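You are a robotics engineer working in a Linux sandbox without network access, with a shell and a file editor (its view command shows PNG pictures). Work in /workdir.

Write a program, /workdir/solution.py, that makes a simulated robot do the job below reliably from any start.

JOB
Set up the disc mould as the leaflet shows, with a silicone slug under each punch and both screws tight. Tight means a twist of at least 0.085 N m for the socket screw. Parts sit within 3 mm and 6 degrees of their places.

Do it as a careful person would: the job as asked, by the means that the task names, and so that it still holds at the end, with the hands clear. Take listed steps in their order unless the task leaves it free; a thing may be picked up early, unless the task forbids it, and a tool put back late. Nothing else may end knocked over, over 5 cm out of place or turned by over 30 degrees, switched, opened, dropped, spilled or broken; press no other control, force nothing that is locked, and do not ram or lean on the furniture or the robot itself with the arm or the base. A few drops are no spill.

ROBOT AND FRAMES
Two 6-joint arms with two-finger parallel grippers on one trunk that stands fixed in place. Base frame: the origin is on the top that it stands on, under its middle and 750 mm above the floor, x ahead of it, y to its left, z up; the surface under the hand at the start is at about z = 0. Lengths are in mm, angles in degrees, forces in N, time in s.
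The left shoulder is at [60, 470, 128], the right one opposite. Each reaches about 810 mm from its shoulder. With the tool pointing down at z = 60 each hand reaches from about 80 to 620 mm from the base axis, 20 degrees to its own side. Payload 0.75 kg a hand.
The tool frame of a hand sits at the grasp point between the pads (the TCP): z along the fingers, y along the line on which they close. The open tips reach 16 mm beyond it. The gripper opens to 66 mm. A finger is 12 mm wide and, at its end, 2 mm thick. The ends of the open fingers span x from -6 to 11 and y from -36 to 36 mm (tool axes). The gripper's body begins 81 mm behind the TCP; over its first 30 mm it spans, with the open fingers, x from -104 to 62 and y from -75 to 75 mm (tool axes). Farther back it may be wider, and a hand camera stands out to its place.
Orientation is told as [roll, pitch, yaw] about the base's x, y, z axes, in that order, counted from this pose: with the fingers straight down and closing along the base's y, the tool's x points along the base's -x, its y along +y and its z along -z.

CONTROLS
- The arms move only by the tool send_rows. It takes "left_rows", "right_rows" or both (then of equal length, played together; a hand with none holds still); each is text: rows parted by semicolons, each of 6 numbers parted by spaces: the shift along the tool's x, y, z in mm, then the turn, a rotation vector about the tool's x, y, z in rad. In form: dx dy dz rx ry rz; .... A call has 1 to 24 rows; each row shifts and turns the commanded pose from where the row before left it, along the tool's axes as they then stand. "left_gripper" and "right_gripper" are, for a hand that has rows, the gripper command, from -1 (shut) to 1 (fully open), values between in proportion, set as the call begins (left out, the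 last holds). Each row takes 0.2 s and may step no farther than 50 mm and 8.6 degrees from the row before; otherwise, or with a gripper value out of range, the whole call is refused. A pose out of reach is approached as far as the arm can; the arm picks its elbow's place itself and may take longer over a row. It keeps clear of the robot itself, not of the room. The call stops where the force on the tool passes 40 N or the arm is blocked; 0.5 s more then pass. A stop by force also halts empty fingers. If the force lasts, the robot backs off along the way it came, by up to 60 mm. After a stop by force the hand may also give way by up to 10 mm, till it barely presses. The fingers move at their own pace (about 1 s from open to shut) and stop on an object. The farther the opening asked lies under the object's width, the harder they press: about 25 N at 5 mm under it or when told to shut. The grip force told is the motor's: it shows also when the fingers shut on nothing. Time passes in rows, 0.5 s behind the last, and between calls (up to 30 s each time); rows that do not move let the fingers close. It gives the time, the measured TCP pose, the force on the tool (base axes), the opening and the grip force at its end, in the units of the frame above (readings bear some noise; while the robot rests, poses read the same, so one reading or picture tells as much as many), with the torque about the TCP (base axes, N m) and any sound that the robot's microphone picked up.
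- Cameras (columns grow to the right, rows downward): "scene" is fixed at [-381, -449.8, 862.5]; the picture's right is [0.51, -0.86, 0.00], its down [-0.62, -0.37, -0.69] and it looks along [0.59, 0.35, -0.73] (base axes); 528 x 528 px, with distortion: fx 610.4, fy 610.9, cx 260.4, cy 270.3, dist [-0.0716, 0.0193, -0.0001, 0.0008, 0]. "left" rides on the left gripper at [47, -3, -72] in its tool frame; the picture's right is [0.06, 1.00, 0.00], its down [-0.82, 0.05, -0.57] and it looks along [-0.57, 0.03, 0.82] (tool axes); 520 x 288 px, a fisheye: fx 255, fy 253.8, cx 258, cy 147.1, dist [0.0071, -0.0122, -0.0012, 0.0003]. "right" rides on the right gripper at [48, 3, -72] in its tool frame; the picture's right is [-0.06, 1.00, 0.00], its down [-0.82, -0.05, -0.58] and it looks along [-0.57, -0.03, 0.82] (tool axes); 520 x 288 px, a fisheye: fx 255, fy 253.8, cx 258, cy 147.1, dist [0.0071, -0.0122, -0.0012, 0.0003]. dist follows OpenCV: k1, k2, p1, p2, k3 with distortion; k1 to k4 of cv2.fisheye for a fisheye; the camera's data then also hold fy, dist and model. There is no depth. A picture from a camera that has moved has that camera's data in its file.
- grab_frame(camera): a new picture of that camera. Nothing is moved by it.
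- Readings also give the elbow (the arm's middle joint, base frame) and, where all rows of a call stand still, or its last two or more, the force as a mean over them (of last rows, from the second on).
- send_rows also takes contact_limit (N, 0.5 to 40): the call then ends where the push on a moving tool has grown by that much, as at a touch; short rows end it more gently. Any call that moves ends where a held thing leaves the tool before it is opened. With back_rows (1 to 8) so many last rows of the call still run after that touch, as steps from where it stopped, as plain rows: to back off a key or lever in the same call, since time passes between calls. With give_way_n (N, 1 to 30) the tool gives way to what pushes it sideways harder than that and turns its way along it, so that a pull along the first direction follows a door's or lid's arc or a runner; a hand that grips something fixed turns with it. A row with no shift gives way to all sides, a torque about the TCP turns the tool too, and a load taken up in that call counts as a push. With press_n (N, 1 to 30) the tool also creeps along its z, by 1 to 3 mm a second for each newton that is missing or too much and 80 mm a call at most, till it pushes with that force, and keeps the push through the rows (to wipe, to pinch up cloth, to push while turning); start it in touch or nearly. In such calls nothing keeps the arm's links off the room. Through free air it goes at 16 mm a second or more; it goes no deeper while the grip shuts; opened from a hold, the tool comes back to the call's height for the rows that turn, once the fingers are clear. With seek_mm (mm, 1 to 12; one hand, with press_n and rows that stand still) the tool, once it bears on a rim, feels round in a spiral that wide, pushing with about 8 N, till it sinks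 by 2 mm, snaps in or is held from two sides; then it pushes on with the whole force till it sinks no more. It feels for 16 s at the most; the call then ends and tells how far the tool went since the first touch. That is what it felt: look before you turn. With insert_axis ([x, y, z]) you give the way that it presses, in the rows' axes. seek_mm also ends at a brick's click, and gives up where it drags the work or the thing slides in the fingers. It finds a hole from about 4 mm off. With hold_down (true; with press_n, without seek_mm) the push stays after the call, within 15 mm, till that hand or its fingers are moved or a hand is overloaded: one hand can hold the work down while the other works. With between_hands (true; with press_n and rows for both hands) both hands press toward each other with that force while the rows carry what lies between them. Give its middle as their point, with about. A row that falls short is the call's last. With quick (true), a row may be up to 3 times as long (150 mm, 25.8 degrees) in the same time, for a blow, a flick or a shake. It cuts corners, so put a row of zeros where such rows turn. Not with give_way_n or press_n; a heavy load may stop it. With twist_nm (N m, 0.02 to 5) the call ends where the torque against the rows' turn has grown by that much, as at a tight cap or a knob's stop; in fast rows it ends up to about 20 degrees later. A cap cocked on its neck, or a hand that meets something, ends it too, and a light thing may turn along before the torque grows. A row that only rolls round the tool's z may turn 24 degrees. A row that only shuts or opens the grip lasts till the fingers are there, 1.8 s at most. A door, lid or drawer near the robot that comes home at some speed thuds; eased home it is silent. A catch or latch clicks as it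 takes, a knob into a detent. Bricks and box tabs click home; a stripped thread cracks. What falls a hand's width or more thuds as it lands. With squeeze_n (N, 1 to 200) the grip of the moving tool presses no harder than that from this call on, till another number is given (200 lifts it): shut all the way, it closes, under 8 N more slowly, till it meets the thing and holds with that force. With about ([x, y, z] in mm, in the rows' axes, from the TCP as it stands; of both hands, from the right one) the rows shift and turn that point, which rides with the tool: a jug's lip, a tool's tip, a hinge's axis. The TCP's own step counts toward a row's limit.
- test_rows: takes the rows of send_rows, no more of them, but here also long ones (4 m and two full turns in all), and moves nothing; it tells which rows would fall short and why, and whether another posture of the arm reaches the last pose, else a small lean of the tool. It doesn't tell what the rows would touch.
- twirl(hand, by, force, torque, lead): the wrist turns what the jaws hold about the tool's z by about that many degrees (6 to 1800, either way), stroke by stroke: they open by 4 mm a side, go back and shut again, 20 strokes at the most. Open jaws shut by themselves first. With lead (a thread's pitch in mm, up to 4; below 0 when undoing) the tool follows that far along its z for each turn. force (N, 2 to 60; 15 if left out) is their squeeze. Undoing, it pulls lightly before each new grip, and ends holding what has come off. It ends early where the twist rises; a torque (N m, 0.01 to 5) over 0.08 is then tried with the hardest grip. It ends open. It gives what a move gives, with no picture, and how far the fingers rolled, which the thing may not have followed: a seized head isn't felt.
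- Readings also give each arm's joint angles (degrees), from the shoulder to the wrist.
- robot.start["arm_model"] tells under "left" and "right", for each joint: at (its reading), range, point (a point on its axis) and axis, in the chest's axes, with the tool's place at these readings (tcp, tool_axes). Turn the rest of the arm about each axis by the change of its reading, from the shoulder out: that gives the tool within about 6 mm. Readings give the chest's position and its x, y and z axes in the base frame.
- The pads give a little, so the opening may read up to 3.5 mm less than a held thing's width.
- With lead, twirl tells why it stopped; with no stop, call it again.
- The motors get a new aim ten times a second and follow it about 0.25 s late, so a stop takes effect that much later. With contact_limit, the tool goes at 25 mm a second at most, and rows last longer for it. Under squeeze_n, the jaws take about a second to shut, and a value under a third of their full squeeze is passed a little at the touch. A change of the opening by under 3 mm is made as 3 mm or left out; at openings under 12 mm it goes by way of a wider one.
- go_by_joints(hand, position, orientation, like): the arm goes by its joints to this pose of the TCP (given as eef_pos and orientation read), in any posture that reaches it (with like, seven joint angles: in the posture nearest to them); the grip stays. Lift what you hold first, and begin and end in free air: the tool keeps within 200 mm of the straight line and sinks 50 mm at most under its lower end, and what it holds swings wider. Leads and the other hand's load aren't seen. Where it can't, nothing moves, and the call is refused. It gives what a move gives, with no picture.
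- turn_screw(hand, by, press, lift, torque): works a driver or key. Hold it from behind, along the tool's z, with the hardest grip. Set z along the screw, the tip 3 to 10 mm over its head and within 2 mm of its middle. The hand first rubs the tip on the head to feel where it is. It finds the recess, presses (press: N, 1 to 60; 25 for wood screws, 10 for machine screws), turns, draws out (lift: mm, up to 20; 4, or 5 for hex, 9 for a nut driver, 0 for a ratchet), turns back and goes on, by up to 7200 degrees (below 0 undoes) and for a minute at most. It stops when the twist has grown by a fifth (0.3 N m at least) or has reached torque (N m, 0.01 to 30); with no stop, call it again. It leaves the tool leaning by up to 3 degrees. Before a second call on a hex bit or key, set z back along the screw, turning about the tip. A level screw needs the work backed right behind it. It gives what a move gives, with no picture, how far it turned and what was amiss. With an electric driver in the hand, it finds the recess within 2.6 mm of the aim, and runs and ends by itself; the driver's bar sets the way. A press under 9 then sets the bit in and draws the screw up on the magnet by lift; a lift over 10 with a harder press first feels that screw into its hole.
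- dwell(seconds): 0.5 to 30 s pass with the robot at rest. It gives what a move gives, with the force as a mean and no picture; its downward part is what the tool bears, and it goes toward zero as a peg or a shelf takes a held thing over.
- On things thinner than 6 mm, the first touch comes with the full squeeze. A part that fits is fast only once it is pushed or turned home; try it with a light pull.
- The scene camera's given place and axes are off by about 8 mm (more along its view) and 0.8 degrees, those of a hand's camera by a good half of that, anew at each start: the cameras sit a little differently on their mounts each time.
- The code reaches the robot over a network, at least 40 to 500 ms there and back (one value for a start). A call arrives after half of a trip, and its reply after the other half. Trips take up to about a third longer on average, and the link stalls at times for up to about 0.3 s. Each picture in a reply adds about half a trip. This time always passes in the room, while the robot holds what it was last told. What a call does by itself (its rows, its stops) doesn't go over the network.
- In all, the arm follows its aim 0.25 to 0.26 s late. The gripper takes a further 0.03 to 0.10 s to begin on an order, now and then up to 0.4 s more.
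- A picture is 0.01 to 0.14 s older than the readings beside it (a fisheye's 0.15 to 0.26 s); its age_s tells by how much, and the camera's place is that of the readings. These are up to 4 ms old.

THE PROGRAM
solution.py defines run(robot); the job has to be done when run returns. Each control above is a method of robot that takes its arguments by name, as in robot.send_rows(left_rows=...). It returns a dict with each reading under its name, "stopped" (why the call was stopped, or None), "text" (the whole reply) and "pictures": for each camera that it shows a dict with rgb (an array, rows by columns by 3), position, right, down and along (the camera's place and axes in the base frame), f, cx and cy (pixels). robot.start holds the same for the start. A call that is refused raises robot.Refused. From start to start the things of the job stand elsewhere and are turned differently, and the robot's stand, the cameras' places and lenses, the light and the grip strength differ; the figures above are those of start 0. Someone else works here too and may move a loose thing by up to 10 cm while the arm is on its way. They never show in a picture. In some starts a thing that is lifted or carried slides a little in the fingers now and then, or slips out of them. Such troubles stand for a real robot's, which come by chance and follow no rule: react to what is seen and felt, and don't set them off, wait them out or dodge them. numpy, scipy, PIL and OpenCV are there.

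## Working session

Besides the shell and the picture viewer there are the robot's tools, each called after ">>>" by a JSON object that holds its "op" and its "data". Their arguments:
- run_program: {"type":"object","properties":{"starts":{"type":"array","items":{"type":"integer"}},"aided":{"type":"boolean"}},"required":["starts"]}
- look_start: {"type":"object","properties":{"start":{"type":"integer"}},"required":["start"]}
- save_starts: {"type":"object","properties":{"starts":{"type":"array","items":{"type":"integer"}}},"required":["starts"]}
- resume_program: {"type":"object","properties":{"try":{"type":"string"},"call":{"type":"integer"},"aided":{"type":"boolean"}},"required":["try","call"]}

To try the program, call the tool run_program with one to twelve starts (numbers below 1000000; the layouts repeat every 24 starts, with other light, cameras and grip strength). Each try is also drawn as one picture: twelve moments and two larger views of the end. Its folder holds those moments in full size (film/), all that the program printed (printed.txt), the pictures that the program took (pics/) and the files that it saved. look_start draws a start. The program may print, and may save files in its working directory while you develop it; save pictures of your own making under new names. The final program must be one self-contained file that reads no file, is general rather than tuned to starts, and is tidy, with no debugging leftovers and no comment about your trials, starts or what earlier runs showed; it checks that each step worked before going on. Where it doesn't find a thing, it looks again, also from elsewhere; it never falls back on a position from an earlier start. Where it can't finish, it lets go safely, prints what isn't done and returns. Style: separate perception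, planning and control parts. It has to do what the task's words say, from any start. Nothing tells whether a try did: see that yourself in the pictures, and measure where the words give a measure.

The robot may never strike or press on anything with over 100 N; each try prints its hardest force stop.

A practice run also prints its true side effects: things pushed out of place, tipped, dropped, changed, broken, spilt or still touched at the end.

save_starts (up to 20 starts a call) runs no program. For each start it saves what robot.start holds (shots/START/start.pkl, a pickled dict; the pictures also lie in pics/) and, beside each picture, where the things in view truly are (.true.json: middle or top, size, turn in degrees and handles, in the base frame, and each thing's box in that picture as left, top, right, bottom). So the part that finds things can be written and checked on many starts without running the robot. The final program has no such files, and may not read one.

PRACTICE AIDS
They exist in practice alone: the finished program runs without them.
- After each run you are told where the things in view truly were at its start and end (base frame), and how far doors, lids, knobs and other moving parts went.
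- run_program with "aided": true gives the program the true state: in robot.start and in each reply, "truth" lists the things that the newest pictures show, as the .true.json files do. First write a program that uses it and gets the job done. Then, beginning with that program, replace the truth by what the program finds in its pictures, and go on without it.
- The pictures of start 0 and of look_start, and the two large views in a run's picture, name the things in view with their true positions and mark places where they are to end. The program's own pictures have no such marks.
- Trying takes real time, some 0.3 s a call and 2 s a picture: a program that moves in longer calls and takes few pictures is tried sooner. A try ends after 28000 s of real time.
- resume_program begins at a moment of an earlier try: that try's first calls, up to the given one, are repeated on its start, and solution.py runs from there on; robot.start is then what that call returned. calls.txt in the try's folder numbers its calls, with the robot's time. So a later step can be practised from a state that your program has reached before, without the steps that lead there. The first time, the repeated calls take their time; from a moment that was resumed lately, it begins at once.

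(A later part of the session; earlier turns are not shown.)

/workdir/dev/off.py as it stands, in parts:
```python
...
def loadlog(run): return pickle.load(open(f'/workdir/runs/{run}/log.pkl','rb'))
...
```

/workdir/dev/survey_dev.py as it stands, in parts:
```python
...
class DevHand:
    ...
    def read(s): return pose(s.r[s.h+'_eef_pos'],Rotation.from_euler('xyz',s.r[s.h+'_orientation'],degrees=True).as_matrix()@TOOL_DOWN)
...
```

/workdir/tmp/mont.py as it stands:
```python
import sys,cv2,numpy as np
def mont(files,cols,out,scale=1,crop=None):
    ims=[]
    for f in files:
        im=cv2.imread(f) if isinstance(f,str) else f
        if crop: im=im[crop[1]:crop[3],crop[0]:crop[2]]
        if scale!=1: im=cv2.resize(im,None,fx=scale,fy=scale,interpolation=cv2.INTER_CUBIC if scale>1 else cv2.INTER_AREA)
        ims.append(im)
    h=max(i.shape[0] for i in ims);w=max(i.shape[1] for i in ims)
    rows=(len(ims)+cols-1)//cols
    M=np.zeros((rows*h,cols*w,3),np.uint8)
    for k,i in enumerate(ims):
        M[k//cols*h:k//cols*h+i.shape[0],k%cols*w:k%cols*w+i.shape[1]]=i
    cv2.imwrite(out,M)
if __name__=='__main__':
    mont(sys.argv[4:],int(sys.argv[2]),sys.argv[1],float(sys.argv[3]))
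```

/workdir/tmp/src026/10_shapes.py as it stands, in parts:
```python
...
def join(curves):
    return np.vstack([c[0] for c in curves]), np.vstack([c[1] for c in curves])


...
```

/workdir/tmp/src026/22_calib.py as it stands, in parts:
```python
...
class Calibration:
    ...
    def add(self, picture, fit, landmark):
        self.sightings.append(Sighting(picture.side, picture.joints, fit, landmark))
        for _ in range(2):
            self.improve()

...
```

```bash
cd /workdir && cat src/52_insert.py src/60_fitter.py src/70_job.py
```

```text
# ======================================================================================================
# Control: setting a held part into a hole
# ======================================================================================================

class Probe:
    """Fine moves of a held part's foot, made with as few joints as will do.

    The force readings are too rough for light parts. A touch shows instead as a lag: the foot stays behind its
    command, and the soft arm presses with about 1.5 N for each millimetre of it. Sideways the wrist gives easily,
    so a chamfer guides the part.
    """

    TOUCH = 3.0
    ENTRY = 2.6
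    MOST_FORCE = 10.0

    def __init__(self, hand, held):
        self.hand, self.held = hand, held
        self.free_lag = self.lag

    @property
    def pose(self):
        return self.hand.tool @ self.held.pose

    @property
    def height(self):
        return self.pose[2, 3]

    @property
    def lag(self):
        hand = self.hand
        return carry(hand.arm.tool(hand.joints) - hand.command, self.held.place)[2]

    @property
    def slopes(self):
        return self.hand.arm.jacobian(self.hand.arm.joints(self.hand.tool), self.pose[:3, 3])

    def bears(self, lag):
        """Whether the foot stays so far behind, or the force on it is more than friction accounts for."""
        return self.lag - self.free_lag > lag or self.hand.force[2] > self.MOST_FORCE

    def back_off(self):
        """Lifts the foot clear, by the shoulder alone."""
        height = self.height + 5
        for _ in range(8):
            if self.height > height:
                break
            self.hand.nudge(SHOULDER * 5 / self.slopes[2, 1])

    def enter(self, goal):
        """Comes down by the shoulder while waist and wrist steer. Tells whether the foot went in at the goal pose."""
        joints, axes = ([0, 1, 4, 5], [0, 1, 2, 5]) if isinstance(self.held.shape, Block) else ([0, 1, 4], [0, 1, 2])
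        self.free_lag, tolerance = np.inf, 0.6
        for _ in range(36):
            before, slopes = self.height, self.slopes
            gap = before - goal[2, 3]
            if gap < -self.ENTRY:
                return True
            if gap < 1.5 and not np.isfinite(self.free_lag):
                self.free_lag = self.lag
            if self.bears(self.TOUCH if gap < 1.5 else 2 * self.TOUCH):
                return False
            steer = np.zeros(6)
            steer[joints] = np.linalg.solve(slopes[np.ix_(axes, joints)], pose_gap(goal, self.pose)[axes])
            steer[1] = 0
            miss = norm((slopes @ steer)[[0, 1, 5]] * (1, 1, 65 * (len(axes) > 3)))
            steers = miss > (0.4 if gap > 0.8 else 1.1)
            waits = gap < 4 and miss > tolerance and steers
            tolerance += 0.12 * waits
            down = 0 if waits else np.clip(gap - 2.5, 1.7, 3)
            self.hand.nudge(np.clip(0.6 * steer, -0.8, 0.8) * steers - SHOULDER * down / slopes[2, 1])
            note('     gap %.1f miss %.1f down %.1f lag %.1f' % (gap, miss, down, self.lag - self.free_lag), (self.pose - goal)[:3, 3], self.hand.force[2])  #DEV
            if down and goal[2, 3] + 0.8 < self.height < before - 0.8:
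                self.free_lag = self.lag
        return False

    def sink(self, height):
        """Goes straight down to a height, or until it bears on something."""
        for _ in range(40):
            if self.height < height or self.bears(self.TOUCH + 1):
                break
            self.hand.nudge(np.linalg.solve(self.slopes, np.r_[0, 0, -2.2, 0, 0, 0]))
        note('     sunk %.1f lag %.1f' % (self.height - height, self.lag - self.free_lag), self.hand.force[2])  #DEV

    def wiggle(self, radius, twist):
        """Leans round a circle by waist and wrist, and twists to and fro by some degrees."""
        slopes = self.slopes
        across, along = radius / norm(slopes[:2, 0]), radius / norm(slopes[:2, 4])
        offsets = [np.sin(angle / 4) * (WAIST * across * np.cos(angle) + PITCH * along * np.sin(angle)
                                        + ROLL * twist * np.sin(1.5 * angle)) for angle in np.linspace(0, 4 * np.pi, 17)]
        self.hand.nudge(*np.diff(offsets, axis=0))


# ======================================================================================================
# Control: looking round, taking, setting in, tightening
# ======================================================================================================

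class Moved(Trouble):
    """A thing is not where it was seen before."""


class Askew(Trouble):
    """A part cannot be set in as it is held."""


def mount_of(start, side):
    """The camera's pose on the gripper as the robot tells it."""
    data = start["pictures"][side]
    axes = Rotation.from_matrix(np.c_[data["right"], data["down"], data["along"]]).as_matrix()
    return inv(read_pose(start, side)) @ pose(data["position"], axes)


class Fitter:
    """Both hands at work on the bench."""

    # Where the foot is aimed, from the hole as seen, at one attempt after another.
    AIMS = ((0, 0), (0, 0), *ring(0, 0, 0, 1.2, 4)[0][:, :2], (0, 0), *ring(0, 0, 0, 2.2, 6)[0][:, :2])

    def __init__(self, robot):
        self.start = robot.start
        self.calibration = Calibration({side: Arm(side) for side in SIDES})
        self.hands = {side: Hand(robot, side, self.calibration) for side in SIDES}
        self.bench = Bench(self.calibration)
        self.at_work = None
        self.held = None
        self.taken_from = None

    def use(self, side):
        """The hand of this side, with the other one out of its way."""
        if self.at_work and self.at_work.side != side:
            self.park()
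        self.at_work = self.hands[side]
        return self.at_work

    def space(self):
        return Space(self.at_work.side, self.bench.things(), self.at_work.opening, self.held)

    def travel(self, tool):
        hand = self.at_work
        path = self.space().path(hand.arm.joints(hand.tool), hand.arm.joints(tool))
        hand.swing(*[self.calibration.joints(hand.side, hand.arm.tool(joints)) for joints in path])

    def park(self):
        if self.at_work:
            self.travel(self.at_work.arm.tool(PARK))
            self.at_work = None

    def look_from(self, side, tools):
        """Pictures from those of these poses that are free."""
        hand, pictures = self.use(side), []
        if hand.opening < 60:
            self.travel(hand.arm.tool(NEAR_VIEW + WAIST * np.clip(hand.joints[0], 20, 90)))
            hand.set_opening(66)
        for tool, gap in zip(tools, self.space().postures(tools)[1]):
            if gap > 22:
                self.travel(tool)
                pictures.append(hand.look())
        return pictures

    def look_over(self, side, shift=0.0):
        """Pictures of all the bench that one hand can see."""
        return self.look_from(side, [self.hands[side].arm.tool(joints + WAIST * shift) for joints in SURVEY[side]])

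    def look_at(self, side, place):
        return self.look_from(side, views_of(self.hands[side].arm, place))

    def survey(self):
        """Calibrates the arms and finds everything."""
        bench, pictures = self.bench, {}
        for hand in self.hands.values():
            hand.swing(PARK)
        for side in SIDES:
            pictures[side] = self.look_over(side)
            self.calibration.set_mount(side, *fit_mount(pictures[side], mount_of(self.start, side)))
            for picture in pictures[side]:
                picture.mask_fingers(self.calibration.mount(side))
        for shift in (8, -8, None):
            if bench.find_mould(pictures["left"] + pictures["right"]):
                break
            if shift is None:
                raise Trouble("the bolster is not in sight")
            for side in SIDES:
                pictures[side] += self.look_over(side, shift)
        bench.find_rack(pictures["right"])
        bench.find_leaflet(pictures["left"] + pictures["right"])
        for side in SIDES[::-1]:
            close = self.look_at(side, bench.mould.place)
            bench.learn_from(bench.mould, close + pictures[side])
            pictures[side] += close
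        if bench.rack:
            bench.learn_from(bench.rack, pictures["right"])
        for shape in (RETAINER, PRESS_PLATE):
            bench.find_parts(shape, 1, pictures["left"])
            for plate in bench.spares(shape):
                bench.learn_from(plate, pictures["left"])
        bench.find_leaflet(pictures["left"] + pictures["right"])
        bench.find_key(pictures["right"])
        for shape in (INSERT, PUNCH, SLUG):
            bench.find_parts(shape, len(POCKETS), pictures[HANDLING[shape].side])

    def search(self, shape, count):
        """Looks over the bench again for the parts of a shape, from elsewhere if that shows none."""
        bench, first = self.bench, HANDLING[shape].side
        for side, shift in ((first, 0), (first, 9), *((side, 0) for side in SIDES if side != first)):
            pictures = self.look_over(side, shift)
            if any(member.shape is shape for member in bench.racked):
                bench.find_rack(pictures)
            else:
                bench.find_parts(shape, count, pictures)
            if bench.spares(shape):
                return
        raise Trouble(f"no {shape.name} is in sight")

    def search_mould(self):
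        """Looks for the mould with an empty hand, while the other keeps what it holds."""
        held, carrier = self.held, self.at_work
        self.park()
        self.held = None
        found = any(self.bench.find_mould_again(self.look_over(side, shift))
                    for side in SIDES if not (held and side == carrier.side) for shift in (0, 9))
        if held:
            self.use(carrier.side)
            self.held = held
        if not found:
            raise Trouble("the mould is not in sight")

    def take(self, seat):
        """Takes a part for a seat and lifts it."""
        bench, shape, handling = self.bench, seat.shape, HANDLING[seat.shape]
        grasp = plan_grasp(bench, seat)
        hand, part = self.use(grasp.side), grasp.part
        over = shape.height - handling.tips
        note(' take', shape.name, grasp.side, grasp.lean, grasp.heading, bench.pose_of(part)[:3, 3])  #DEV
        hand.set_opening(handling.opening)
        self.travel(shifted(grasp.tool(bench.pose_of(part)), UP * (over + HOVER)))
        seen = bench.see_spare(hand.look(), part)
        if seen is not None:
            hand.slide(shifted(grasp.tool(seen), UP * (over + 6)))
            seen = bench.see_spare(hand.look(), part, seen)
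        if seen is None:
            raise Moved(f"the {shape.name} is not where it was")
        tool = grasp.tool(seen)
        hand.slide(tool, 6)
        hand.settle(tool, 1.0, PINCH, 4)
        hand.set_opening(0, squeeze_n=handling.squeeze)
        note('  shut', hand.opening, hand.reply[hand.side + '_gripper_force'], pose_gap(hand.tool, tool)[:3])  #DEV
        if not -3.5 < hand.opening - handling.width < 1.5:
            raise Moved(f"the fingers have missed the {shape.name}")
        planned = inv(tool) @ seen
        in_hand = pose((inv(hand.tool) @ seen - planned)[:3, 3] * (1, 0, 1)) @ planned
        self.held, self.taken_from = Held(shape, in_hand, in_hand, planned), seen
        bench.forget(part)
        hand.rise(handling.rise)
        self.see_held(hand.look())

    @property
    def holds(self):
        """Whether the fingers are still on the part."""
        return self.held is not None and self.at_work.opening > HANDLING[self.held.shape].width - 4

    def see_held(self, picture):
        if not self.holds:
            raise Bump(f"the {self.held.shape.name} has slipped out")
        self.bench.see_held(picture, self.held)

    def see_hole(self, seat, mould=None):
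        """Looks at the held part and at the mould. Returns the mould's pose as it suits this seat."""
        bench, hand = self.bench, self.at_work
        picture = hand.look()
        self.see_held(picture)
        blockers = [self.held.seen_from(self.calibration.mount(hand.side))]
        seen = bench.see_holder(picture, bench.mould, blockers, mould)
        if seen is None:
            if mould is None:
                raise Moved("the mould is not where it was")
            return mould
        hole = seat.at(seat.rim)[:3, 3]
        rim = carry(seen, hole)
        for member in bench.mould.members:
            if seat.opens_in(member):
                fit = bench.see_member(picture, seen, member, blockers)
                note('  target %.2f %.2f' % (fit.score, fit.seen), carry(fit.pose @ inv(member.pose), hole) - hole)  #DEV
                rim = carry(seen @ fit.pose @ inv(member.pose), hole)
        level = upright(seen)
        return shifted(level, rim - carry(level, hole))

    def set_in(self, seat):
        """Carries the held part to its seat, feels it in and lets go."""
        bench, hand, held = self.bench, self.at_work, self.held
        cost, angle = seat_strain(hand.side, bench.things(), seat, bench.mould.pose, held.planned, turns_for(seat.shape))
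        if not np.isfinite(cost):
            raise Askew(f"this grasp of the {seat.shape.name} does not suit its seat")

        def tool_over(mould, gap):
            if tilt_of(inv(held.planned) @ held.pose) > 14:
                raise Askew(f"the {seat.shape.name} lies askew in the hand")
            return mould @ seat.at(seat.rim + gap) @ flat_pose(0, 0, angle) @ inv(held.pose)

        flat, over = isinstance(seat.shape, Block), tool_over(bench.mould.pose, HOVER)
        self.travel(self.beside(over) if flat else over)
        mould = self.see_hole(seat)
        if flat:
            hand.slide(tool_over(mould, HOVER))
        probe = Probe(hand, held)
        for aim in self.AIMS:
            hand.slide(tool_over(mould, 10), 8)
            mould = self.see_hole(seat, mould)
            note('  peck', aim, pose_gap(probe.pose, tool_over(mould, 0) @ held.pose) * DEG)  #DEV
            if abs(probe.height - mould[2, 3] - seat.rim - 10) > 5 or tilt_of(probe.pose) > 1.2:
                hand.slide(tool_over(mould, 10), 8)
            if probe.enter(shifted(tool_over(mould, 0) @ held.pose, (*aim, 0))):
                break
            probe.back_off()
        else:
            raise Askew(f"the {seat.shape.name} does not go in")
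        bottom = mould[2, 3] + seat.home + seat.fall
        probe.sink(bottom - 2)
        for radius in (2.0, 4.0, 4.0):
            if probe.height > bottom + (3.5 if seat.shape is SCREW else 1.5):
                probe.wiggle(radius, 1.0 if flat else 4.0)
                probe.sink(bottom - 2)
        note('  sunk to %.1f' % (probe.height - mould[2, 3]))  #DEV
        self.let_go()

    def beside(self, tool):
        """A pose next to this one, which shows what a held plate hides, and how high a part stands."""
        options = [shifted(tool, tool[:3, 1] * shift) for shift in (-52, 52)]
        return options[np.argmax(self.space().postures(options)[1])]

    def let_go(self):
        hand, shape = self.at_work, self.held.shape
        hand.set_opening(HANDLING[shape].width + 8, squeeze_n=200)
        self.held = None
        hand.rise(shape.height - HANDLING[shape].tips + HOVER)

    def put_down(self):
        """Stands the held part on the bench where it was taken from."""
        hand, held = self.at_work, self.held
        place = upright(self.taken_from, 0.0)
        self.travel(shifted(place, UP * HOVER) @ inv(held.planned))
        hand.slide(shifted(place, UP * 9) @ inv(held.planned), 8)
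        probe = Probe(hand, held)
        probe.sink(-3)
        self.bench.loose.append(Thing(held.shape, upright(probe.pose, 0.0)))
        self.let_go()

    def check(self, seat):
        """Looks whether a part is home in its seat, and enters it in the mould if so."""
        bench, hand = self.bench, self.at_work
        member = Thing(seat.shape, seat.at(seat.home))
        bench.mould.members.append(member)
        for k in range(2):
            if k:
                hand.slide(self.beside(hand.tool), 20)
            picture = hand.look()
            mould = bench.see_holder(picture, bench.mould)
            fit = bench.see_member(picture, bench.mould.pose if mould is None else mould, member, rise=5.0)
            note('  check %.2f %.2f' % (fit.score, fit.seen), pose_gap(fit.pose, member.pose) * DEG, true_of(seat, bench))  #DEV

    def see_screw(self, member):
        """The foot of a screw that stands in the mould, were it screwed right down to the bench."""
        picture = self.at_work.look()
        mould = self.bench.see_holder(picture, self.bench.mould)
        if mould is None:
            raise Moved("the mould is not where it was")
        fit = self.bench.see_member(picture, mould, member, rise=1.0)
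        note('  screw %.2f %.2f' % (fit.score, fit.seen), fit.pose[:3, 3] - member.place, member.place[2], true_of(Seat(SCREW, member.place[:2], 0, 0), self.bench))  #DEV
        return carry(mould, fit.pose[:3, 3]) - UP * fit.pose[2, 3]

    def stroke(self, member, foot, first, last, pace, **options):
        """Grips a screw's head, rolls clockwise, opens and rolls back. Returns why the roll was stopped, if it was."""
        hand = self.at_work
        count, start = int((first - last) / pace) + 1, member.place[2]
        end = max(start - SCREW_PITCH * (first - last) / 360, SCREW_HOME)
        tools = [turning_pose(foot, foot[2] + height + SCREW_GRIP, heading)
                 for height, heading in zip(np.linspace(start, end, count + 1), np.linspace(first, last, count + 1))]
        path = np.array([self.calibration.joints(hand.side, tool) for tool in tools])
        hand.slide(tools[0], 5)
        hand.settle(tools[0], 1.0, PINCH, 3)
        hand.set_opening(0)
        gripped = hand.opening, hand.reply[hand.side + '_gripper_force']  #DEV
        stopped = hand.spin(path[1:], **options)
        reached = np.abs(path[:, 5] - hand.joints[5]).argmin()
        note('  stroke', options, gripped, hand.opening, 'lag %.2f' % ((hand.arm.joints(hand.command) - hand.joints)[5] * hand.heading[5]), 'turned %.0f' % abs(hand.joints[5] - path[0, 5]), stopped and stopped[:90])  #DEV
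        member.pose[2, 3] = start + (end - start) * reached / count
        hand.set_opening(TURNING_OPENING)
        hand.spin(path[np.linspace(reached, 0, int(reached * pace / 16) + 2).round().astype(int)][1:], quick=True)
        return stopped

    def tighten(self, member):
        """Runs a screw down with the fingertips, stroke by stroke, and goes on until they slip on its head."""
        bench = self.bench
        axis = carry(bench.mould.pose, member.place)
        side, first, last = plan_strokes(bench.things(without=member), axis, SCREW_HOME + SCREW_GRIP, TURNING_OPENING)
        hand = self.use(side)
        hand.set_opening(TURNING_OPENING, squeeze_n=200)
        note(' turn', side, first, last)  #DEV
        self.travel(turning_pose(axis, member.place[2] + SCREW_GRIP + HOVER, first))

        def relook():
            hand.slide(turning_pose(axis, member.place[2] + SCREW_GRIP + 15, first), 8)
            hand.regain_step()
            return self.see_screw(member)
        foot = self.see_screw(member)
        for count in itertools.count(1):
            self.stroke(member, foot, first, last, 21, quick=True)
            if member.place[2] < SCREW_HOME + 0.1:
                break
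            if count % 5 == 0:
                foot = relook()
        foot = relook()
        for _ in range(5):
            if 'torque' in (self.stroke(member, foot, first, last, 8, twist_nm=0.07) or ''):
                break
        for _ in range(3):
            foot = relook()
            self.stroke(member, foot, first, last, 8)
        relook()
        hand.rise(HOVER)


# ======================================================================================================
# The job
# ======================================================================================================

SEATS = ([Seat(INSERT, place, 28.0, 10.0) for place in POCKETS[::-1]]
         + [Seat(RETAINER, PLATE_MIDDLE, 49.6, 28.0)]
         + [Seat(SCREW, place, 40.0, 26.0) for place in SCREW_HOLES]
         + [Seat(SLUG, place, 49.6, 30.3, fall=14.5) for place in POCKETS]
         + [Seat(PUNCH, place, 49.6, 41.2) for place in POCKETS]
         + [Seat(PILLAR, place, 40.0, 10.0) for place in PILLAR_HOLES]
         + [Seat(PRESS_PLATE, PLATE_MIDDLE, 89.3, 68.0)]
         + [Seat(THERMOMETER, THERMOMETER_HOLE, 28.0, 10.0)])
```

```bash
cd /workdir && cat dev/devlib.py dev/e11.py dev/off.py tmp/v2.py tmp/v3.py tmp/f1.py tmp/st.py tmp/p1.py
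```

```text
# ---- dev only ----
import pickle
np.set_printoptions(precision=2,suppress=True,linewidth=200)
LOG=[];TXT=[]
def note(*a): TXT.append('%4d '%(LOG[-1]['n'] if LOG else 0)+' '.join(str(x) for x in a))
class Spy:
    def __init__(s,robot): s._r=robot;s.start=robot.start;s.Refused=robot.Refused;s.last=robot.start;s.n=0;s.tag=''
    def __getattr__(s,name):
        f=getattr(s._r,name)
        def g(**k):
            r=f(**k);s.n+=1
            if name=='grab_frame': LOG.append(dict(kind='pic',n=s.n,tag=s.tag,h=k['camera'],r=s.last,pic=r['pictures'][k['camera']],truth=r.get('truth')))
            else:
                rr={a:b for a,b in r.items() if a!='pictures'};LOG.append(dict(kind=name,n=s.n,k=k,r=rr,tag=s.tag))
                if name!='test_rows': s.last=rr
            return r
        return g
def dump(robot,**extra):
    pickle.dump(dict(log=LOG,start=robot.start,**extra),open('log.pkl','wb'));open('notes.txt','w').write('\n'.join(TXT)+'\n')
def tpose(t): return flat_pose(t['centre'][0],t['centre'][1],t['yaw'],t['foot_top_z'][0])
def nominal_mount(start,h):
    p=start['pictures'][h];return inv(read_pose(start,h))@pose(p['position'],Rotation.from_matrix(np.c_[p['right'],p['down'],p['along']]).as_matrix())
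DEG=np.array([1,1,1,57.3,57.3,57.3])
NAMES={'cavity insert':INSERT,'retainer plate':RETAINER,'press plate':PRESS_PLATE,'brass punch':PUNCH,'silicone slug':SLUG,'socket screw':SCREW,'guide pillar':PILLAR,'stem thermometer':THERMOMETER,'mould bolster':BOLSTER}
def true_of(seat,bench):
    T=next((e['truth'] for e in LOG[::-1] if e['kind']=='pic'),None) or [];p=carry(bench.mould.pose,(*seat.place,0))
    return [(t['foot_top_z'],t['tilt'],t['yaw']) for t in T if NAMES.get(t['name']) is seat.shape and norm(t['centre'][:2]-p[:2])<17]
def _fixed():
    d={k:v for k,v in globals().items() if isinstance(v,(Round,Block))}
    d.update({'seat%d'%k:m for k,m in enumerate(SEATS)});return d
CLASSES=lambda:{k:v for k,v in globals().items() if isinstance(v,type) and v.__module__==__name__}
def save_state(F,robot,name):
    ids={id(v):k for k,v in {**_fixed(),**CLASSES()}.items()};ids[id(robot)]='robot'
    class P(pickle.Pickler):
        def persistent_id(s,o): return ids.get(id(o))
    with open(name,'wb') as f:P(f).dump(F)
def load_state(robot,name):
    d={**_fixed(),**CLASSES(),'robot':robot}
    class U(pickle.Unpickler):
        def persistent_load(s,k): return d[k]
    return U(open(name,'rb')).load()
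RESUME=None
def run(robot):
    import traceback
    robot=Spy(robot);F=Fitter(robot)
    def back(seat):
        h=F.at_work
        if h is None: return
        if not F.holds:
            F.held=None;h.set_opening(HANDLING[seat.shape].width+10,squeeze_n=200)
        h.rise(35);h.look()
    try:
        if RESUME: F=load_state(robot,'/workdir/runs/%s/state%d.pkl'%RESUME)
        else: F.survey();note('cal',[F.calibration.errors[h][:8] for h in SIDES]);note([(t.shape.name[:4],t.place[:2].round().tolist()) for t in F.bench.things()])
        for k,seat in enumerate(SEATS):
            if RESUME and k<RESUME[1]: continue
            robot.tag='%d %s'%(k,seat.shape.name);note('==',robot.tag);save_state(F,robot,'state%d.pkl'%k)
            count=sum(s.shape is seat.shape for s in SEATS[k:])
            for attempt in range(4):
                try:
                    if not F.held:
                        if attempt or not F.bench.spares(seat.shape): F.search(seat.shape,count)
                        F.take(seat)
                    F.set_in(seat);F.check(seat);break
                except Trouble as e:
                    note('TROUBLE',type(e).__name__,e);print(robot.tag,str(e)[:70]);back(seat)
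                    if F.held and isinstance(e,Moved): F.search_mould()
                    if F.held and isinstance(e,Askew):
                        if F.taken_from[2,3]>3: raise
                        F.put_down()
                    if 'in sight' in str(e): break
            if k==5:
                for m in [m for m in F.bench.mould.members if m.shape is SCREW]:
                    note('== tighten');save_state(F,robot,'state%d.pkl'%(50+(m.place[0]>0)))
                    try: F.tighten(m)
                    except Trouble as e: note('TROUBLE',e);print('tighten',str(e)[:60]);back(seat)
            if k%3==2: dump(robot,cal=(F.calibration.errors,F.calibration.mounts))
        F.park()
    except Trouble as e: note('END',e);print('END',robot.tag,str(e)[:60])
    except Exception: note(traceback.format_exc());print('CRASH',robot.tag)
    finally: dump(robot,cal=(F.calibration.errors,F.calibration.mounts),B=F.bench.mould and F.bench.mould.pose)
"""offline helpers on top of the src modules"""
import glob,pickle,sys,time
sys.path.insert(0,'/workdir/tmp')
from mont import mont
for f in sorted(glob.glob('/workdir/src/[0-4]*.py')): exec(compile(open(f).read(),f,'exec'))
np.set_printoptions(precision=2,suppress=True,linewidth=200)
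def loadlog(run): return pickle.load(open(f'/workdir/runs/{run}/log.pkl','rb'))
def readpose(r,h): return pose(r[h+'_eef_pos'],Rotation.from_euler('xyz',r[h+'_orientation'],degrees=True).as_matrix()@TOOL_DOWN)
ARMS={h:Arm(h) for h in('left','right')}
def mkpic(e):
    h=e['h'];p=Picture(e['pic'],h,ARMS[h].joints(readpose(e['r'],h)),e['r'][h+'_finger_gap']);p.raw=e['pic']['rgb'];p.tag=e['tag'];return p
def nominal(d,h):
    p=d['start']['pictures'][h];return inv(readpose(d['start'],h))@pose(p['position'],Rotation.from_matrix(np.c_[p['right'],p['down'],p['along']]).as_matrix())
def canvas(p,s=2): return cv2.resize(p.raw[...,::-1].copy(),None,fx=s,fy=s,interpolation=cv2.INTER_CUBIC)
def dots(im,px,s=2,col=(0,255,255)):
    for u in px: cv2.circle(im,(int((u[0]+.5)*s),int((u[1]+.5)*s)),0 if s<4 else 1,col,-1)
    return im
def overlay(p,shape,cp,s=2,im=None,col=(0,255,255),blockers=()):
    return dots(canvas(p,s) if im is None else im,visible_edges(p,shape,cp,blockers)[1],s,col)
def crop(p,cp,shape,half=45,s=4,draw=True,blockers=()):
    c=p.project(carry(cp,[[0,0,shape.height*.7]]))[0];im=overlay(p,shape,cp,s,blockers=blockers) if draw else canvas(p,s)
    return cv2.getRectSubPix(im,(2*half*s,2*half*s),(float(c[0]*s),float(c[1]*s)))
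def alltruth(d):
    T={}
    for t in d['start']['truth']+[t for e in d['log'] for t in (e.get('truth') or [])]: T[(t['name'],tuple(t['centre']))]=t
    return list(T.values())
def tpose(t): return flat_pose(t['centre'][0],t['centre'][1],t['yaw'],t['foot_top_z'][0])
def loadrun(run):
    d=loadlog(run);cal=Calibration(ARMS)
    if 'cal' in d: cal.errors,cal.mounts=d['cal']
    pics=[mkpic(e) for e in d['log'] if e['kind']=='pic']
    for p,e in zip(pics,[e for e in d['log'] if e['kind']=='pic']):
        p.n=e.get('n');p.truth=e.get('truth')
        if p.side in cal.mounts:p.mask_fingers(cal.mount(p.side))
    return d,cal,pics
def load6(run):
    d=loadlog(run);cal=Calibration(ARMS);c,lm=pickle.load(open(f'/workdir/tmp/cal_{run}.pkl','rb'))
    for h in c:cal.errors[h],cal.mounts[h]=c[h]
    pics=[mkpic(e) for e in d['log'] if e['kind']=='pic']
    for p in pics:p.mask_fingers(cal.mount(p.side))
    return d,cal,pics,lm
def rect(p,C,o,ax,ay,xr,yr,s=2,grid=50):
    X,Y=np.meshgrid(np.arange(xr[0],xr[1],1/s),np.arange(yr[1],yr[0],-1/s));W=np.array(o)+X[...,None]*np.array(ax)+Y[...,None]*np.array(ay)
    px=p.project(carry(inv(C),W));im=cv2.remap(p.raw[...,::-1].copy(),px[...,0].astype('f'),px[...,1].astype('f'),1)
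    if grid:
        for x in range(-1000,1000,grid):
            for y in range(-1000,1000,grid):
                u,v=int((x-xr[0])*s),int((yr[1]-y)*s)
                if 0<=u<im.shape[1] and 0<=v<im.shape[0]:cv2.circle(im,(u,v),2 if x and y else 3,(0,255,255) if x and y else (0,0,255),-1)
    return im
# usage: v2.py RUN n1,n2.. [draw]  : crops with true things overlaid (mould fitted)
exec(open('/workdir/dev/off.py').read())
d,cal,pics=loadrun(sys.argv[1]);ns=list(map(int,sys.argv[2].split(',')))
ims=[]
for p in pics:
    if p.n in ns:
        im=canvas(p,3)[20*3:230*3,150*3:370*3].copy();cv2.putText(im,str(p.n),(5,20),0,.7,(0,255,255),2);ims.append(im)
while len(ims)%3: ims.append(ims[0]*0)
cv2.imwrite('/workdir/tmp/v.png',np.vstack([np.hstack(ims[i:i+3]) for i in range(0,len(ims),3)]))
# usage: v3.py RUN:n,...  zoom on the held part
exec(open('/workdir/dev/off.py').read())
ims=[];cache={}
for a in sys.argv[1].split(','):
    r,n=a.split(':');r=r if '_' in r else '023_start'+r
    if r not in cache: cache[r]=loadrun(r)
    p=[p for p in cache[r][2] if p.n==int(n)][0];m=cache[r][1].mount(p.side)
    c=p.project(carry(inv(m),[PINCH]))[0];s=5
    im=cv2.getRectSubPix(canvas(p,s),(100*s,100*s),(float(c[0]*s),float((c[1]-12)*s)));cv2.putText(im,a,(5,20),0,.7,(0,255,255),2);ims.append(im)
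while len(ims)%4: ims.append(ims[0]*0)
cv2.imwrite('/workdir/tmp/v.png',np.vstack([np.hstack(ims[i:i+4]) for i in range(0,len(ims),4)]))
exec(open('/workdir/dev/off.py').read())
d=loadlog(sys.argv[1]);h=sys.argv[2];a,b=map(int,sys.argv[3:5])
for e in d['log']:
    if a<=e['n']<=b and e['kind']!='pic':
        r=e['r'];T=readpose(r,h);print(e['n'],e['kind'][:4],len(e['k'].get(h+'_rows','').split(';')),T[:3,3],ARMS[h].joints(T).round(1),r[h+'_ft_force'],r[h+'_finger_gap'],(r['stopped'] or '')[:50])
exec(open('/workdir/dev/off.py').read())
for run in sorted(glob.glob('/workdir/runs/%s_start*'%sys.argv[1]),key=lambda r:int(r.split('start')[1])):
    d=loadlog(run.split('/')[-1])
    for e in d['log']:
        if e['kind']!='pic':
            r=e['r'];s=r.get('stopped')
            if s and 'torque grew' not in s: print(run.split('/')[-1],e['n'],e['tag'],{k:v for k,v in e['k'].items() if 'rows' not in k},s[:230])
            t=r['text']
            if 'sound' in t.lower() or 'heard' in t.lower():
                i=max(t.lower().find('sound'),t.lower().find('heard'));print('   ',run.split('/')[-1],e['n'],e['tag'],t[i:i+80].replace('\n',' '))
exec(open('/workdir/dev/off.py').read())
exec(open('/workdir/src/70_job.py').read())
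import json
def note(*a): pass
NAMES={'cavity insert':INSERT,'retainer plate':RETAINER,'press plate':PRESS_PLATE,'brass punch':PUNCH,'silicone slug':SLUG,'socket screw':SCREW,'guide pillar':PILLAR,'stem thermometer':THERMOMETER,'mould bolster':BOLSTER}
def layout(n):
    T={}
    for f in glob.glob(f'/workdir/shots/{n}/pics/*.true.json'):
        for t in json.load(open(f))['things']:T[(t['name'],tuple(t['centre']))]=t
    return list(T.values())
for n in map(int,sys.argv[1:]):
    L=layout(n);b=Bench(Calibration(ARMS))
    for t in L:
        s=NAMES.get(t['name'])
        if s is BOLSTER: b.mould=Holder(BOLSTER,tpose(t),[Thing(BOLSTER,pose())])
        elif s in (INSERT,RETAINER,PRESS_PLATE,PUNCH,SLUG): b.loose.append(Thing(s,tpose(t)))
        elif 'rack' in t['name']: b.rack=Holder(RACK,tpose(t),b.racked)
    if not b.mould: print(n,'no mould');continue
    out=[]
    for seat in SEATS:
        if not b.spares(seat.shape): out.append('-');
        else:
            t0=time.time()
            try: g=plan_grasp(b,seat);out.append('%s%d'%(g.side[0],g.lean));b.forget(g.part)
            except Trouble as e: out.append('X')
        b.mould.members.append(Thing(seat.shape,seat.at(seat.home)))
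    print(n,out, set(t['name'] for t in L)-set(NAMES))
```

View /workdir/start0/pics/000_scene.png

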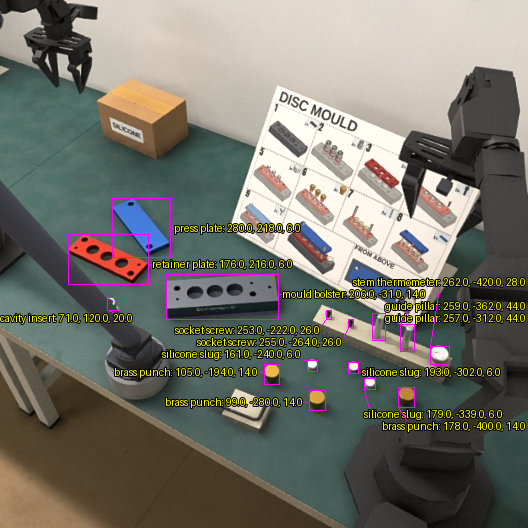

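```bash
cd /workdir && ls runs/026_start11 runs/026_start11/film | head -60; grep -n "slug" runs/026_start11/notes.txt | head -30; grep -n "slug" runs/026_start6/notes.txt | head; ls shots | tr '\n' ' '
```

```text
runs/026_start11:
calls.txt
film
film.png
log.pkl
notes.txt
pics
printed.txt
solution.py
state0.pkl
state1.pkl
state10.pkl
state11.pkl
state12.pkl
state13.pkl
state14.pkl
state15.pkl
state2.pkl
state3.pkl
state4.pkl
state5.pkl
state50.pkl
state51.pkl
state6.pkl
state7.pkl
state8.pkl
state9.pkl

runs/026_start11/film:
00_0s.png
01_35s.png
02_94s.png
03_164s.png
04_226s.png
05_314s.png
06_492s.png
07_674s.png
08_879s.png
09_1030s.png
10_1201s.png
11_1351s.png
13:  80 cands slug [([199.0, -199.0], 2.49), ([163.0, -375.0], 1.45), ([123.0, -202.0], 1.26)]
15:  80 [('bols', [204.0, -67.0]), ('rack', [315.0, -257.0]), ('scre', [297.0, -159.0]), ('scre', [304.0, -201.0]), ('pill', [313.0, -247.0]), ('pill', [322.0, -297.0]), ('ther', [332.0, -354.0]), ('reta', [150.0, 131.0]), ('pres', [277.0, 133.0]), ('inse', [49.0, 81.0]), ('inse', [86.0, 198.0]), ('inse', [33.0, 209.0]), ('punc', [107.0, -148.0]), ('punc', [245.0, -280.0]), ('punc', [1.0, -189.0]), ('slug', [199.0, -199.0]), ('slug', [163.0, -375.0]), ('slug', [123.0, -202.0]), ('leaf', [444.0, -109.0])]
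242: 546 == 6 slug
243: 546  take slug right 0 75.0 [ 122.95 -202.03    0.  ]
244: 550   spare slug 0.88 1.00 [ 0.76 -1.65  0.03]
245: 552   spare slug 0.87 1.00 [-0.    0.13 -0.02]
271: 582 == 7 slug
272: 582  take slug right 0 90.0 [ 199.4 -199.1    0. ]
273: 586   spare slug 0.89 1.00 [ 0.62 -1.51  0.  ]
274: 588   spare slug 0.87 1.00 [ 0.01  0.07 -0.06]
311: 628 == 8 slug
312: 628  take slug right -16 315.0 [ 163.09 -375.39    0.  ]
313: 632   spare slug 0.90 1.00 [-0.13 -0.46  0.04]
314: 634   spare slug 0.86 0.94 [1.06 0.31 0.  ]
316: 640 TROUBLE Moved the fingers have missed the slug
317: 670  take slug right -16 315.0 [ 163.09 -375.39    0.  ]
318: 674   spare slug 0.92 1.00 [-0.21 -0.41  0.04]
319: 676   spare slug 0.89 1.00 [ 0.23 -0.07  0.05]
321: 682 TROUBLE Moved the fingers have missed the slug
322: 712  take slug right -16 315.0 [ 163.09 -375.39    0.  ]
323: 716   spare slug 0.91 1.00 [ 0.22 -0.26  0.05]
324: 718   spare slug 0.88 1.00 [-0.28 -0.15  0.06]
326: 724 TROUBLE Moved the fingers have missed the slug
327: 754  take slug right -16 315.0 [ 163.09 -375.39    0.  ]
328: 758   spare slug 0.92 1.00 [-0.57 -0.58  0.03]
329: 760   spare slug 0.90 1.00 [1.09 0.26 0.03]
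331: 766 TROUBLE Moved the fingers have missed the slug
14:  80 cands slug [([339.0, -136.0], 2.37), ([146.0, -321.0], 1.46), ([100.0, -314.0], 1.15)]
16:  80 [('bols', [153.0, -44.0]), ('rack', [331.0, -297.0]), ('scre', [334.0, -197.0]), ('scre', [333.0, -239.0]), ('pill', [332.0, -287.0]), ('pill', [330.0, -337.0]), ('ther', [329.0, -395.0]), ('reta', [160.0, 180.0]), ('pres', [289.0, 123.0]), ('inse', [32.0, 107.0]), ('inse', [9.0, 183.0]), ('inse', [53.0, 256.0]), ('punc', [61.0, -123.0]), ('punc', [252.0, -287.0]), ('punc', [37.0, -186.0]), ('slug', [339.0, -136.0]), ('slug', [146.0, -321.0]), ('slug', [100.0, -314.0]), ('leaf', [444.0, -60.0])]
234: 562 == 6 slug
235: 562  take slug right 0 60.0 [ 339.4  -136.21    0.  ]
236: 566   spare slug 0.87 1.00 [ 0.21 -0.27 -0.05]
237: 568   spare slug 0.83 1.00 [ 0.02 -0.11  0.05]
260: 592 == 7 slug
261: 592 TROUBLE Trouble no grasp suits the slug
262: 622 TROUBLE Trouble no grasp suits the slug
263: 652 TROUBLE Trouble no grasp suits the slug
0 1 10 11 12 13 14 15 16 17 18 19 2 20 21 22 23 3 4 5 6 7 8 9 
```

```bash
cd /workdir && python tmp/f1.py 026_start11 right 629 641; python - <<'E'
exec(open('/workdir/dev/off.py').read())
d=loadlog('026_start11')
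for e in d['log']:
    if 634<=e['n']<=637 and e['kind']!='pic': print(e['n'],e['r']['text'][:900],'\n')
E
```

```text
629 send 1 [256.4 -74.   94. ] [63.1 21.9 85.7  1.1 75.6 -9.4] [-0.8, -1.7, -1.1] 34.5 
630 go_b 1 [256.3 -73.9  94.1] [63.1 21.9 85.7  1.1 75.6 -9.4] [0.0, -1.3, -0.5] 34.5 
631 send 20 [ 175.8 -371.1   59.9] [ 19.9 -25.8 151.1  17.5  63.3  51.5] [4.8, 2.4, -0.6] 34.5 
633 send 4 [ 180.2 -368.6   50.7] [ 20.6 -22.6 151.   17.6  60.7  49.1] [0.2, -0.7, 4.3] 34.5 
635 send 7 [ 182.  -367.8   41.8] [ 21.  -20.5 151.6  17.8  58.1  48.7] [3.0, 1.7, 1.6] 34.5 
636 send 2 [ 182.9 -367.5   42.8] [ 20.2 -21.4 152.   18.6  57.7  48.8] [4.7, 1.8, -0.6] 34.5 
637 send 2 [ 182.  -367.7   41.7] [ 20.2 -21.4 152.3  18.7  57.4  49.2] [4.4, 1.1, 0.9] 34.5 
638 send 2 [ 181.9 -367.8   41.6] [ 20.2 -21.4 152.3  18.7  57.3  49.2] [3.6, 1.4, 1.2] 34.5 
639 send 2 [ 181.9 -367.8   41.6] [ 20.2 -21.4 152.4  18.7  57.3  49.2] [3.0, 2.1, 1.2] 34.5 
640 send 1 [ 181.9 -367.8   41.5] [ 20.2 -21.4 152.4  18.7  57.3  49.2] [2.5, 0.4, 1.7] 0.0 
641 send 1 [ 181.9 -367.8   41.4] [ 20.3 -21.5 152.4  18.6  57.2  49.4] [2.1, -0.3, 1.7] 27.0 
635 clock: 887.9
left_eef_pos: [254.5, 339.4, 242.0]
left_orientation: [3.6, 22.8, -34.4]
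left_ft_force: [-0.2, -1.0, 0.2]
left_moment: [-0.03, 0.0, 0.01]
left_finger_gap: 17.7
left_gripper_force: 0.1
left_joint angles: [36.3, -9.0, 0.0, 100.6, -3.1, 111.4, 0.6]
left_elbow: [69.1, 463.0, 433.9]
right_eef_pos: [182.0, -367.8, 41.8]
right_orientation: [1.1, 16.9, -38.2]
right_ft_force: [3.0, 1.7, 1.6]
right_moment: [-0.1, 0.23, 0.11]
right_finger_gap: 34.5
right_gripper_force: 0.0
right_joint angles: [21.0, -20.5, 0.0, 151.6, 17.8, 58.2, 48.6]
right_elbow: [14.1, -488.1, 430.1]
right joints allow a turn about the tool's z of: [20.0, 0.0]
chest position: [-0.1, -0.0, 128.0]
chest axes: [[1.0, 0.0, 0.0], [0.0, 1.0, 0.0], [0.0, 0.0, 1.0]] 

636 clock: 888.9
left_eef_pos: [254.5, 339.4, 242.0]
left_orientation: [3.6, 22.8, -34.4]
left_ft_force: [0.2, 0.1, 0.3]
left_moment: [0.01, -0.01, 0.01]
left_finger_gap: 17.7
left_gripper_force: 0.0
left_joint angles: [36.3, -9.0, 0.0, 100.6, -3.1, 111.4, 0.6]
left_elbow: [69.1, 463.0, 433.9]
right_eef_pos: [182.9, -367.5, 42.8]
right_orientation: [2.1, 16.9, -39.4]
right_ft_force: [4.7, 1.8, -0.6]
right_moment: [-0.02, 0.24, 0.06]
right_finger_gap: 34.5
right_gripper_force: 0.1
right_joint angles: [20.2, -21.4, 0.0, 152.0, 18.6, 57.7, 48.8]
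right_elbow: [9.0, -489.0, 428.9]
right joints allow a turn about the tool's z of: [20.0, 0.0]
chest position: [-0.1, -0.0, 128.0]
chest axes: [[1.0, 0.0, 0.0], [0.0, 1.0, 0.0], [0.0, 0.0, 1.0]] 

637 clock: 889.7
left_eef_pos: [254.5, 339.4, 242.0]
left_orientation: [3.6, 22.8, -34.4]
left_ft_force: [0.4, 0.5, -0.8]
left_moment: [0.0, -0.01, 0.0]
left_finger_gap: 17.7
left_gripper_force: 0.0
left_joint angles: [36.3, -9.0, 0.0, 100.6, -3.1, 111.4, 0.6]
left_elbow: [69.1, 463.0, 433.9]
right_eef_pos: [182.0, -367.7, 41.7]
right_orientation: [2.0, 16.9, -39.9]
right_ft_force: [4.4, 1.1, 0.9]
right_moment: [-0.11, 0.19, 0.16]
right_finger_gap: 34.5
right_gripper_force: 0.1
right_joint angles: [20.2, -21.4, 0.0, 152.3, 18.7, 57.4, 49.1]
right_elbow: [9.0, -489.0, 428.9]
right hand out of reach, approached as far as the arm can: row 1 (row 1: the arm would meet the robot's body; short by 5.0 mm and 2.0 degrees)
right joints allow a turn about the tool's z of: [20.0, 0.0]
chest position: [-0.1, -0.0, 128.0]
chest axes: [[1.0, 0.0, 0.0], [0.0, 1.0, 0.0], [0.0, 0.0, 1.0]] 
```

```bash
cd /workdir && python - <<'E'
exec(open('/workdir/dev/off.py').read())
import json
for n in range(24):
    T={}
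    for f in glob.glob(f'/workdir/shots/{n}/pics/*.true.json'):
        for t in json.load(open(f))['things']:T[(t['name'],tuple(t['centre']))]=t
    L=list(T.values())
    f=lambda nm:' '.join('(%d,%d)'%tuple(t['centre'][:2]) for t in L if nm in t['name'])
    print(n,'bol',f('bolster'),'rack',f('rack'),'slug',f('slug'),'punch',f('punch'),'key',f('key'))
E
```

```text
0 bol (206,-31) rack  slug (161,-240) (193,-302) (179,-339) punch (105,-194) (99,-280) (178,-400) key 
1 bol (148,-19) rack  slug (157,-190) (218,-118) (146,-276) punch (65,-106) (92,-222) (78,-315) key 
2 bol (136,-58) rack  slug (322,-91) (193,-267) (178,-344) punch (132,-233) (151,-295) (104,-317) key 
3 bol (152,-58) rack  slug (193,-191) (167,-276) (276,-374) punch (22,-127) (142,-230) (116,-322) key 
4 bol (190,-39) rack  slug (154,-258) (94,-247) (204,-313) punch (95,-199) (108,-292) (125,-354) key 
5 bol (213,-67) rack  slug (145,-238) (221,-193) (243,-278) punch (103,-121) (134,-293) (82,-339) key 
6 bol (151,-43) rack  slug (338,-136) (144,-320) (98,-313) punch (59,-122) (35,-184) (249,-287) key 
7 bol (140,-82) rack  slug (254,-186) (152,-228) (150,-273) punch (248,-231) (109,-250) (113,-343) key 
8 bol (166,29) rack  slug (159,-158) (141,-219) (95,-170) punch (117,-122) (196,-113) (99,-269) key 
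9 bol (165,-73) rack  slug (301,-155) (134,-317) (200,-240) punch (151,-212) (43,-307) (122,-262) key 
10 bol (165,-27) rack  slug (108,-243) (214,-180) (195,-268) punch (77,-150) (162,-187) (1,-274) key 
11 bol (202,-65) rack  slug (120,-201) (197,-199) (158,-374) punch (105,-148) (-1,-187) (241,-280) key 
12 bol (138,-34) rack  slug (120,-169) (65,-262) (230,-306) punch (39,-102) (216,-216) (43,-218) key 
13 bol (150,-20) rack  slug (293,-98) (234,-234) (147,-164) punch (44,-88) (77,-255) (115,-302) key 
14 bol (178,-20) rack  slug (203,-228) (120,-321) punch (8,-124) (185,-171) (142,-233) key 
15 bol (111,-19) rack  slug (162,-186) (122,-243) (64,-294) punch (-3,-159) (74,-215) (109,-340) key 
16 bol (209,2) rack  slug (197,-195) (189,-234) (240,-178) punch (29,-103) (127,-169) (137,-336) key 
17 bol (179,-46) rack  slug (180,-187) (115,-242) (109,-301) punch (72,-250) (138,-182) (155,-287) key 
18 bol (164,2) rack  slug (137,-148) (137,-195) (180,-324) punch (78,-52) (43,-216) (79,-314) key 
19 bol (161,-43) rack  slug (271,-154) (186,-173) (152,-359) punch (136,-179) (74,-285) (77,-342) key 
20 bol (191,-20) rack  slug (149,-156) (169,-264) (173,-360) punch (119,-217) (45,-286) key 
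21 bol (165,15) rack  slug (330,-107) (161,-269) (183,-158) punch (29,-80) (35,-182) (94,-175) key 
22 bol (155,-55) rack  slug (247,-195) (251,-295) (195,-382) punch (47,-137) (146,-249) (146,-347) key 
23 bol (208,-33) rack  slug (159,-245) (204,-210) (164,-367) punch (118,-168) (2,-283) (141,-322) key 
```

```bash
cd /workdir && python tmp/st.py 023 2>&1 | cut -c1-220 | grep -v "force" | head -40; echo; python tmp/st.py 026 2>&1 | cut -c1-220| grep -v "force" | head -40; grep -H "slipped" runs/02[36]_*/notes.txt | cut -c1-120
```

```text
023_start4 253 3 retainer plate {'hand': 'left', 'position': [140.76435954801323, 225.62630505873585, 75.14561611646053], 'orientation': [-0.424215695941164, 0.26661152280944395, -96.19278498239359], 'like': [71.5, -9.9,
023_start4 360 5 screw {} stopped in row 3 (right hand): the held thing left the tool; the commanded pose is now the measured one
023_start5 215 3 retainer plate {} stopped in row 7 (left hand): the held thing left the tool; the commanded pose is now the measured one
023_start5 920 14 press plate {} stopped in row 5 (left hand): the held thing left the tool; the commanded pose is now the measured one

026_start3 173 2 insert {} stopped in row 6 (left hand): the held thing left the tool; the commanded pose is now the measured one
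026_start5 858 14 press plate {} stopped in row 7 (left hand): the held thing left the tool; the commanded pose is now the measured one
026_start6 961 13 pillar {} stopped in row 6 (right hand): the held thing left the tool; the commanded pose is now the measured one
026_start9 985 13 pillar {} stopped in row 6 (right hand): the held thing left the tool; the commanded pose is now the measured one
026_start9 1083 14 press plate {} stopped in row 3 (left hand): the held thing left the tool; the commanded pose is now the measured one
runs/023_start4/notes.txt: 255 TROUBLE Bump the retainer plate has slipped out
```

```bash
cd /workdir && cat > tmp/sl.py <<'E'
exec(open('/workdir/dev/off.py').read())
for run,n in [('023_start4',253),('023_start4',360),('023_start5',215),('023_start5',920),('026_start3',173),('026_start5',858),('026_start6',961),('026_start9',985),('026_start9',1083)]:
    d=loadlog(run);L=d['log'];i=[k for k,e in enumerate(L) if e['n']==n][0];e=L[i]
    h='left' if 'left_rows' in e['k'] or e['k'].get('hand')=='left' else 'right'
    nm=e['tag'].split(' ',1)[1]
    prev=[x for x in L[:i] if x['kind']!='pic'][-1]
    g=[x for x in L[:i] if x['k' if x['kind']!='pic' else 'r'].get(h+'_gripper')==-1][-1]
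    print(run,n,e['tag'],e['kind'],'grip at',g['n'],g['r']['clock'],g['r'][h+'_eef_pos'],'from',prev['r'][h+'_eef_pos'],prev['r']['clock'],'to',e['r'][h+'_eef_pos'],e['r']['clock'],'gap',e['r'][h+'_finger_gap'], len(e['k'].get(h+'_rows','').split(';')))
    seen=set()
    for x in L[i:i+45]:
        for t in x.get('truth') or []:
            if nm in t['name'] and tuple(t['centre']) not in seen:
                seen.add(tuple(t['centre']));print('     ',x['n'],t['centre'],t['foot_top_z'],t['tilt'])
E
python tmp/sl.py
```

```text
023_start4 253 3 retainer plate go_by_joints grip at 250 367.2 [138.9, 227.6, 20.4] from [139.5, 229.4, 70.8] 369.4 to [139.6, 229.2, 71.2] 370.9 gap 0.0 1
      255 [136.0, 229.0, 6.0] [0.0, 12.0] 0
      293 [136.0, 231.0, 57.0] [50.0, 63.0] 0
      296 [138.0, -38.0, 79.0] [72.0, 85.0] 0
023_start4 360 5 screw send_rows grip at 359 507.9 [298.8, -248.0, 54.2] from [298.8, -248.0, 54.2] 507.9 to [297.2, -248.5, 71.2] 509.6 gap 0.0 4
      363 [159.0, 36.0, 39.0] [26.0, 52.0] 0
023_start5 215 3 retainer plate send_rows grip at 214 342.9 [162.4, 133.7, 19.4] from [162.4, 133.7, 19.4] 342.9 to [162.1, 134.7, 68.2] 345.7 gap 0.0 7
      218 [160.0, 134.0, 6.0] [0.0, 12.0] 0
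      254 [159.0, 136.0, 54.0] [48.0, 60.0] 0
      257 [264.0, -55.0, 79.0] [73.0, 86.0] 0
023_start5 920 14 press plate send_rows grip at 919 1433.9 [295.8, 213.7, 20.1] from [295.8, 213.7, 20.1] 1433.9 to [295.0, 214.7, 52.5] 1436.2 gap 0.0 7
      923 [293.0, 215.0, 6.0] [0.0, 12.0] 0
      958 [292.0, 216.0, 54.0] [48.0, 60.0] 0
      961 [158.0, -54.0, 113.0] [107.0, 120.0] 0
      964 [213.0, -55.0, 99.0] [93.0, 105.0] 0
026_start3 173 2 insert send_rows grip at 169 291.7 [29.4, 106.2, 38.2] from [30.0, 105.8, 83.3] 296.1 to [85.5, 56.1, 124.8] 298.6 gap 0.0 11
      176 [65.0, 79.0, 20.0] [0.0, 40.0] 0
      176 [156.0, -81.0, 30.0] [10.0, 50.0] 0
      176 [150.0, -47.0, 30.0] [10.0, 50.0] 0
      214 [64.0, 81.0, 62.0] [42.0, 82.0] 1
      217 [145.0, -9.0, 73.0] [52.0, 93.0] 1
026_start5 858 14 press plate send_rows grip at 854 1347.2 [295.3, 214.5, 18.8] from [294.4, 215.2, 66.6] 1351.7 to [251.1, 61.1, 134.2] 1354.5 gap 0.0 15
      861 [281.0, 112.0, 6.0] [0.0, 12.0] 0
      899 [277.0, 111.0, 53.0] [47.0, 60.0] 1
      902 [159.0, -55.0, 119.0] [112.0, 126.0] 1
026_start6 961 13 pillar send_rows grip at 960 1509.0 [328.2, -334.7, 81.9] from [328.2, -334.7, 81.9] 1509.0 to [327.5, -335.4, 119.2] 1511.5 gap 0.0 6
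      964 [145.0, 38.0, 50.0] [10.0, 90.0] 0
      964 [328.0, -336.0, 44.0] [4.0, 84.0] 0
026_start9 985 13 pillar send_rows grip at 984 1228.5 [282.7, -382.6, 80.8] from [282.7, -382.6, 80.8] 1228.5 to [282.2, -380.5, 117.3] 1230.8 gap 0.0 6
      988 [222.0, -14.0, 50.0] [10.0, 90.0] 0
      988 [281.0, -385.0, 44.0] [4.0, 84.0] 0
026_start9 1083 14 press plate send_rows grip at 1076 1329.0 [257.6, 189.0, 18.1] from [166.6, -74.8, 138.8] 1338.3 to [166.2, -75.5, 121.8] 1340.0 gap 0.0 3
      1086 [171.0, -67.0, 74.0] [67.0, 81.0] 1
```

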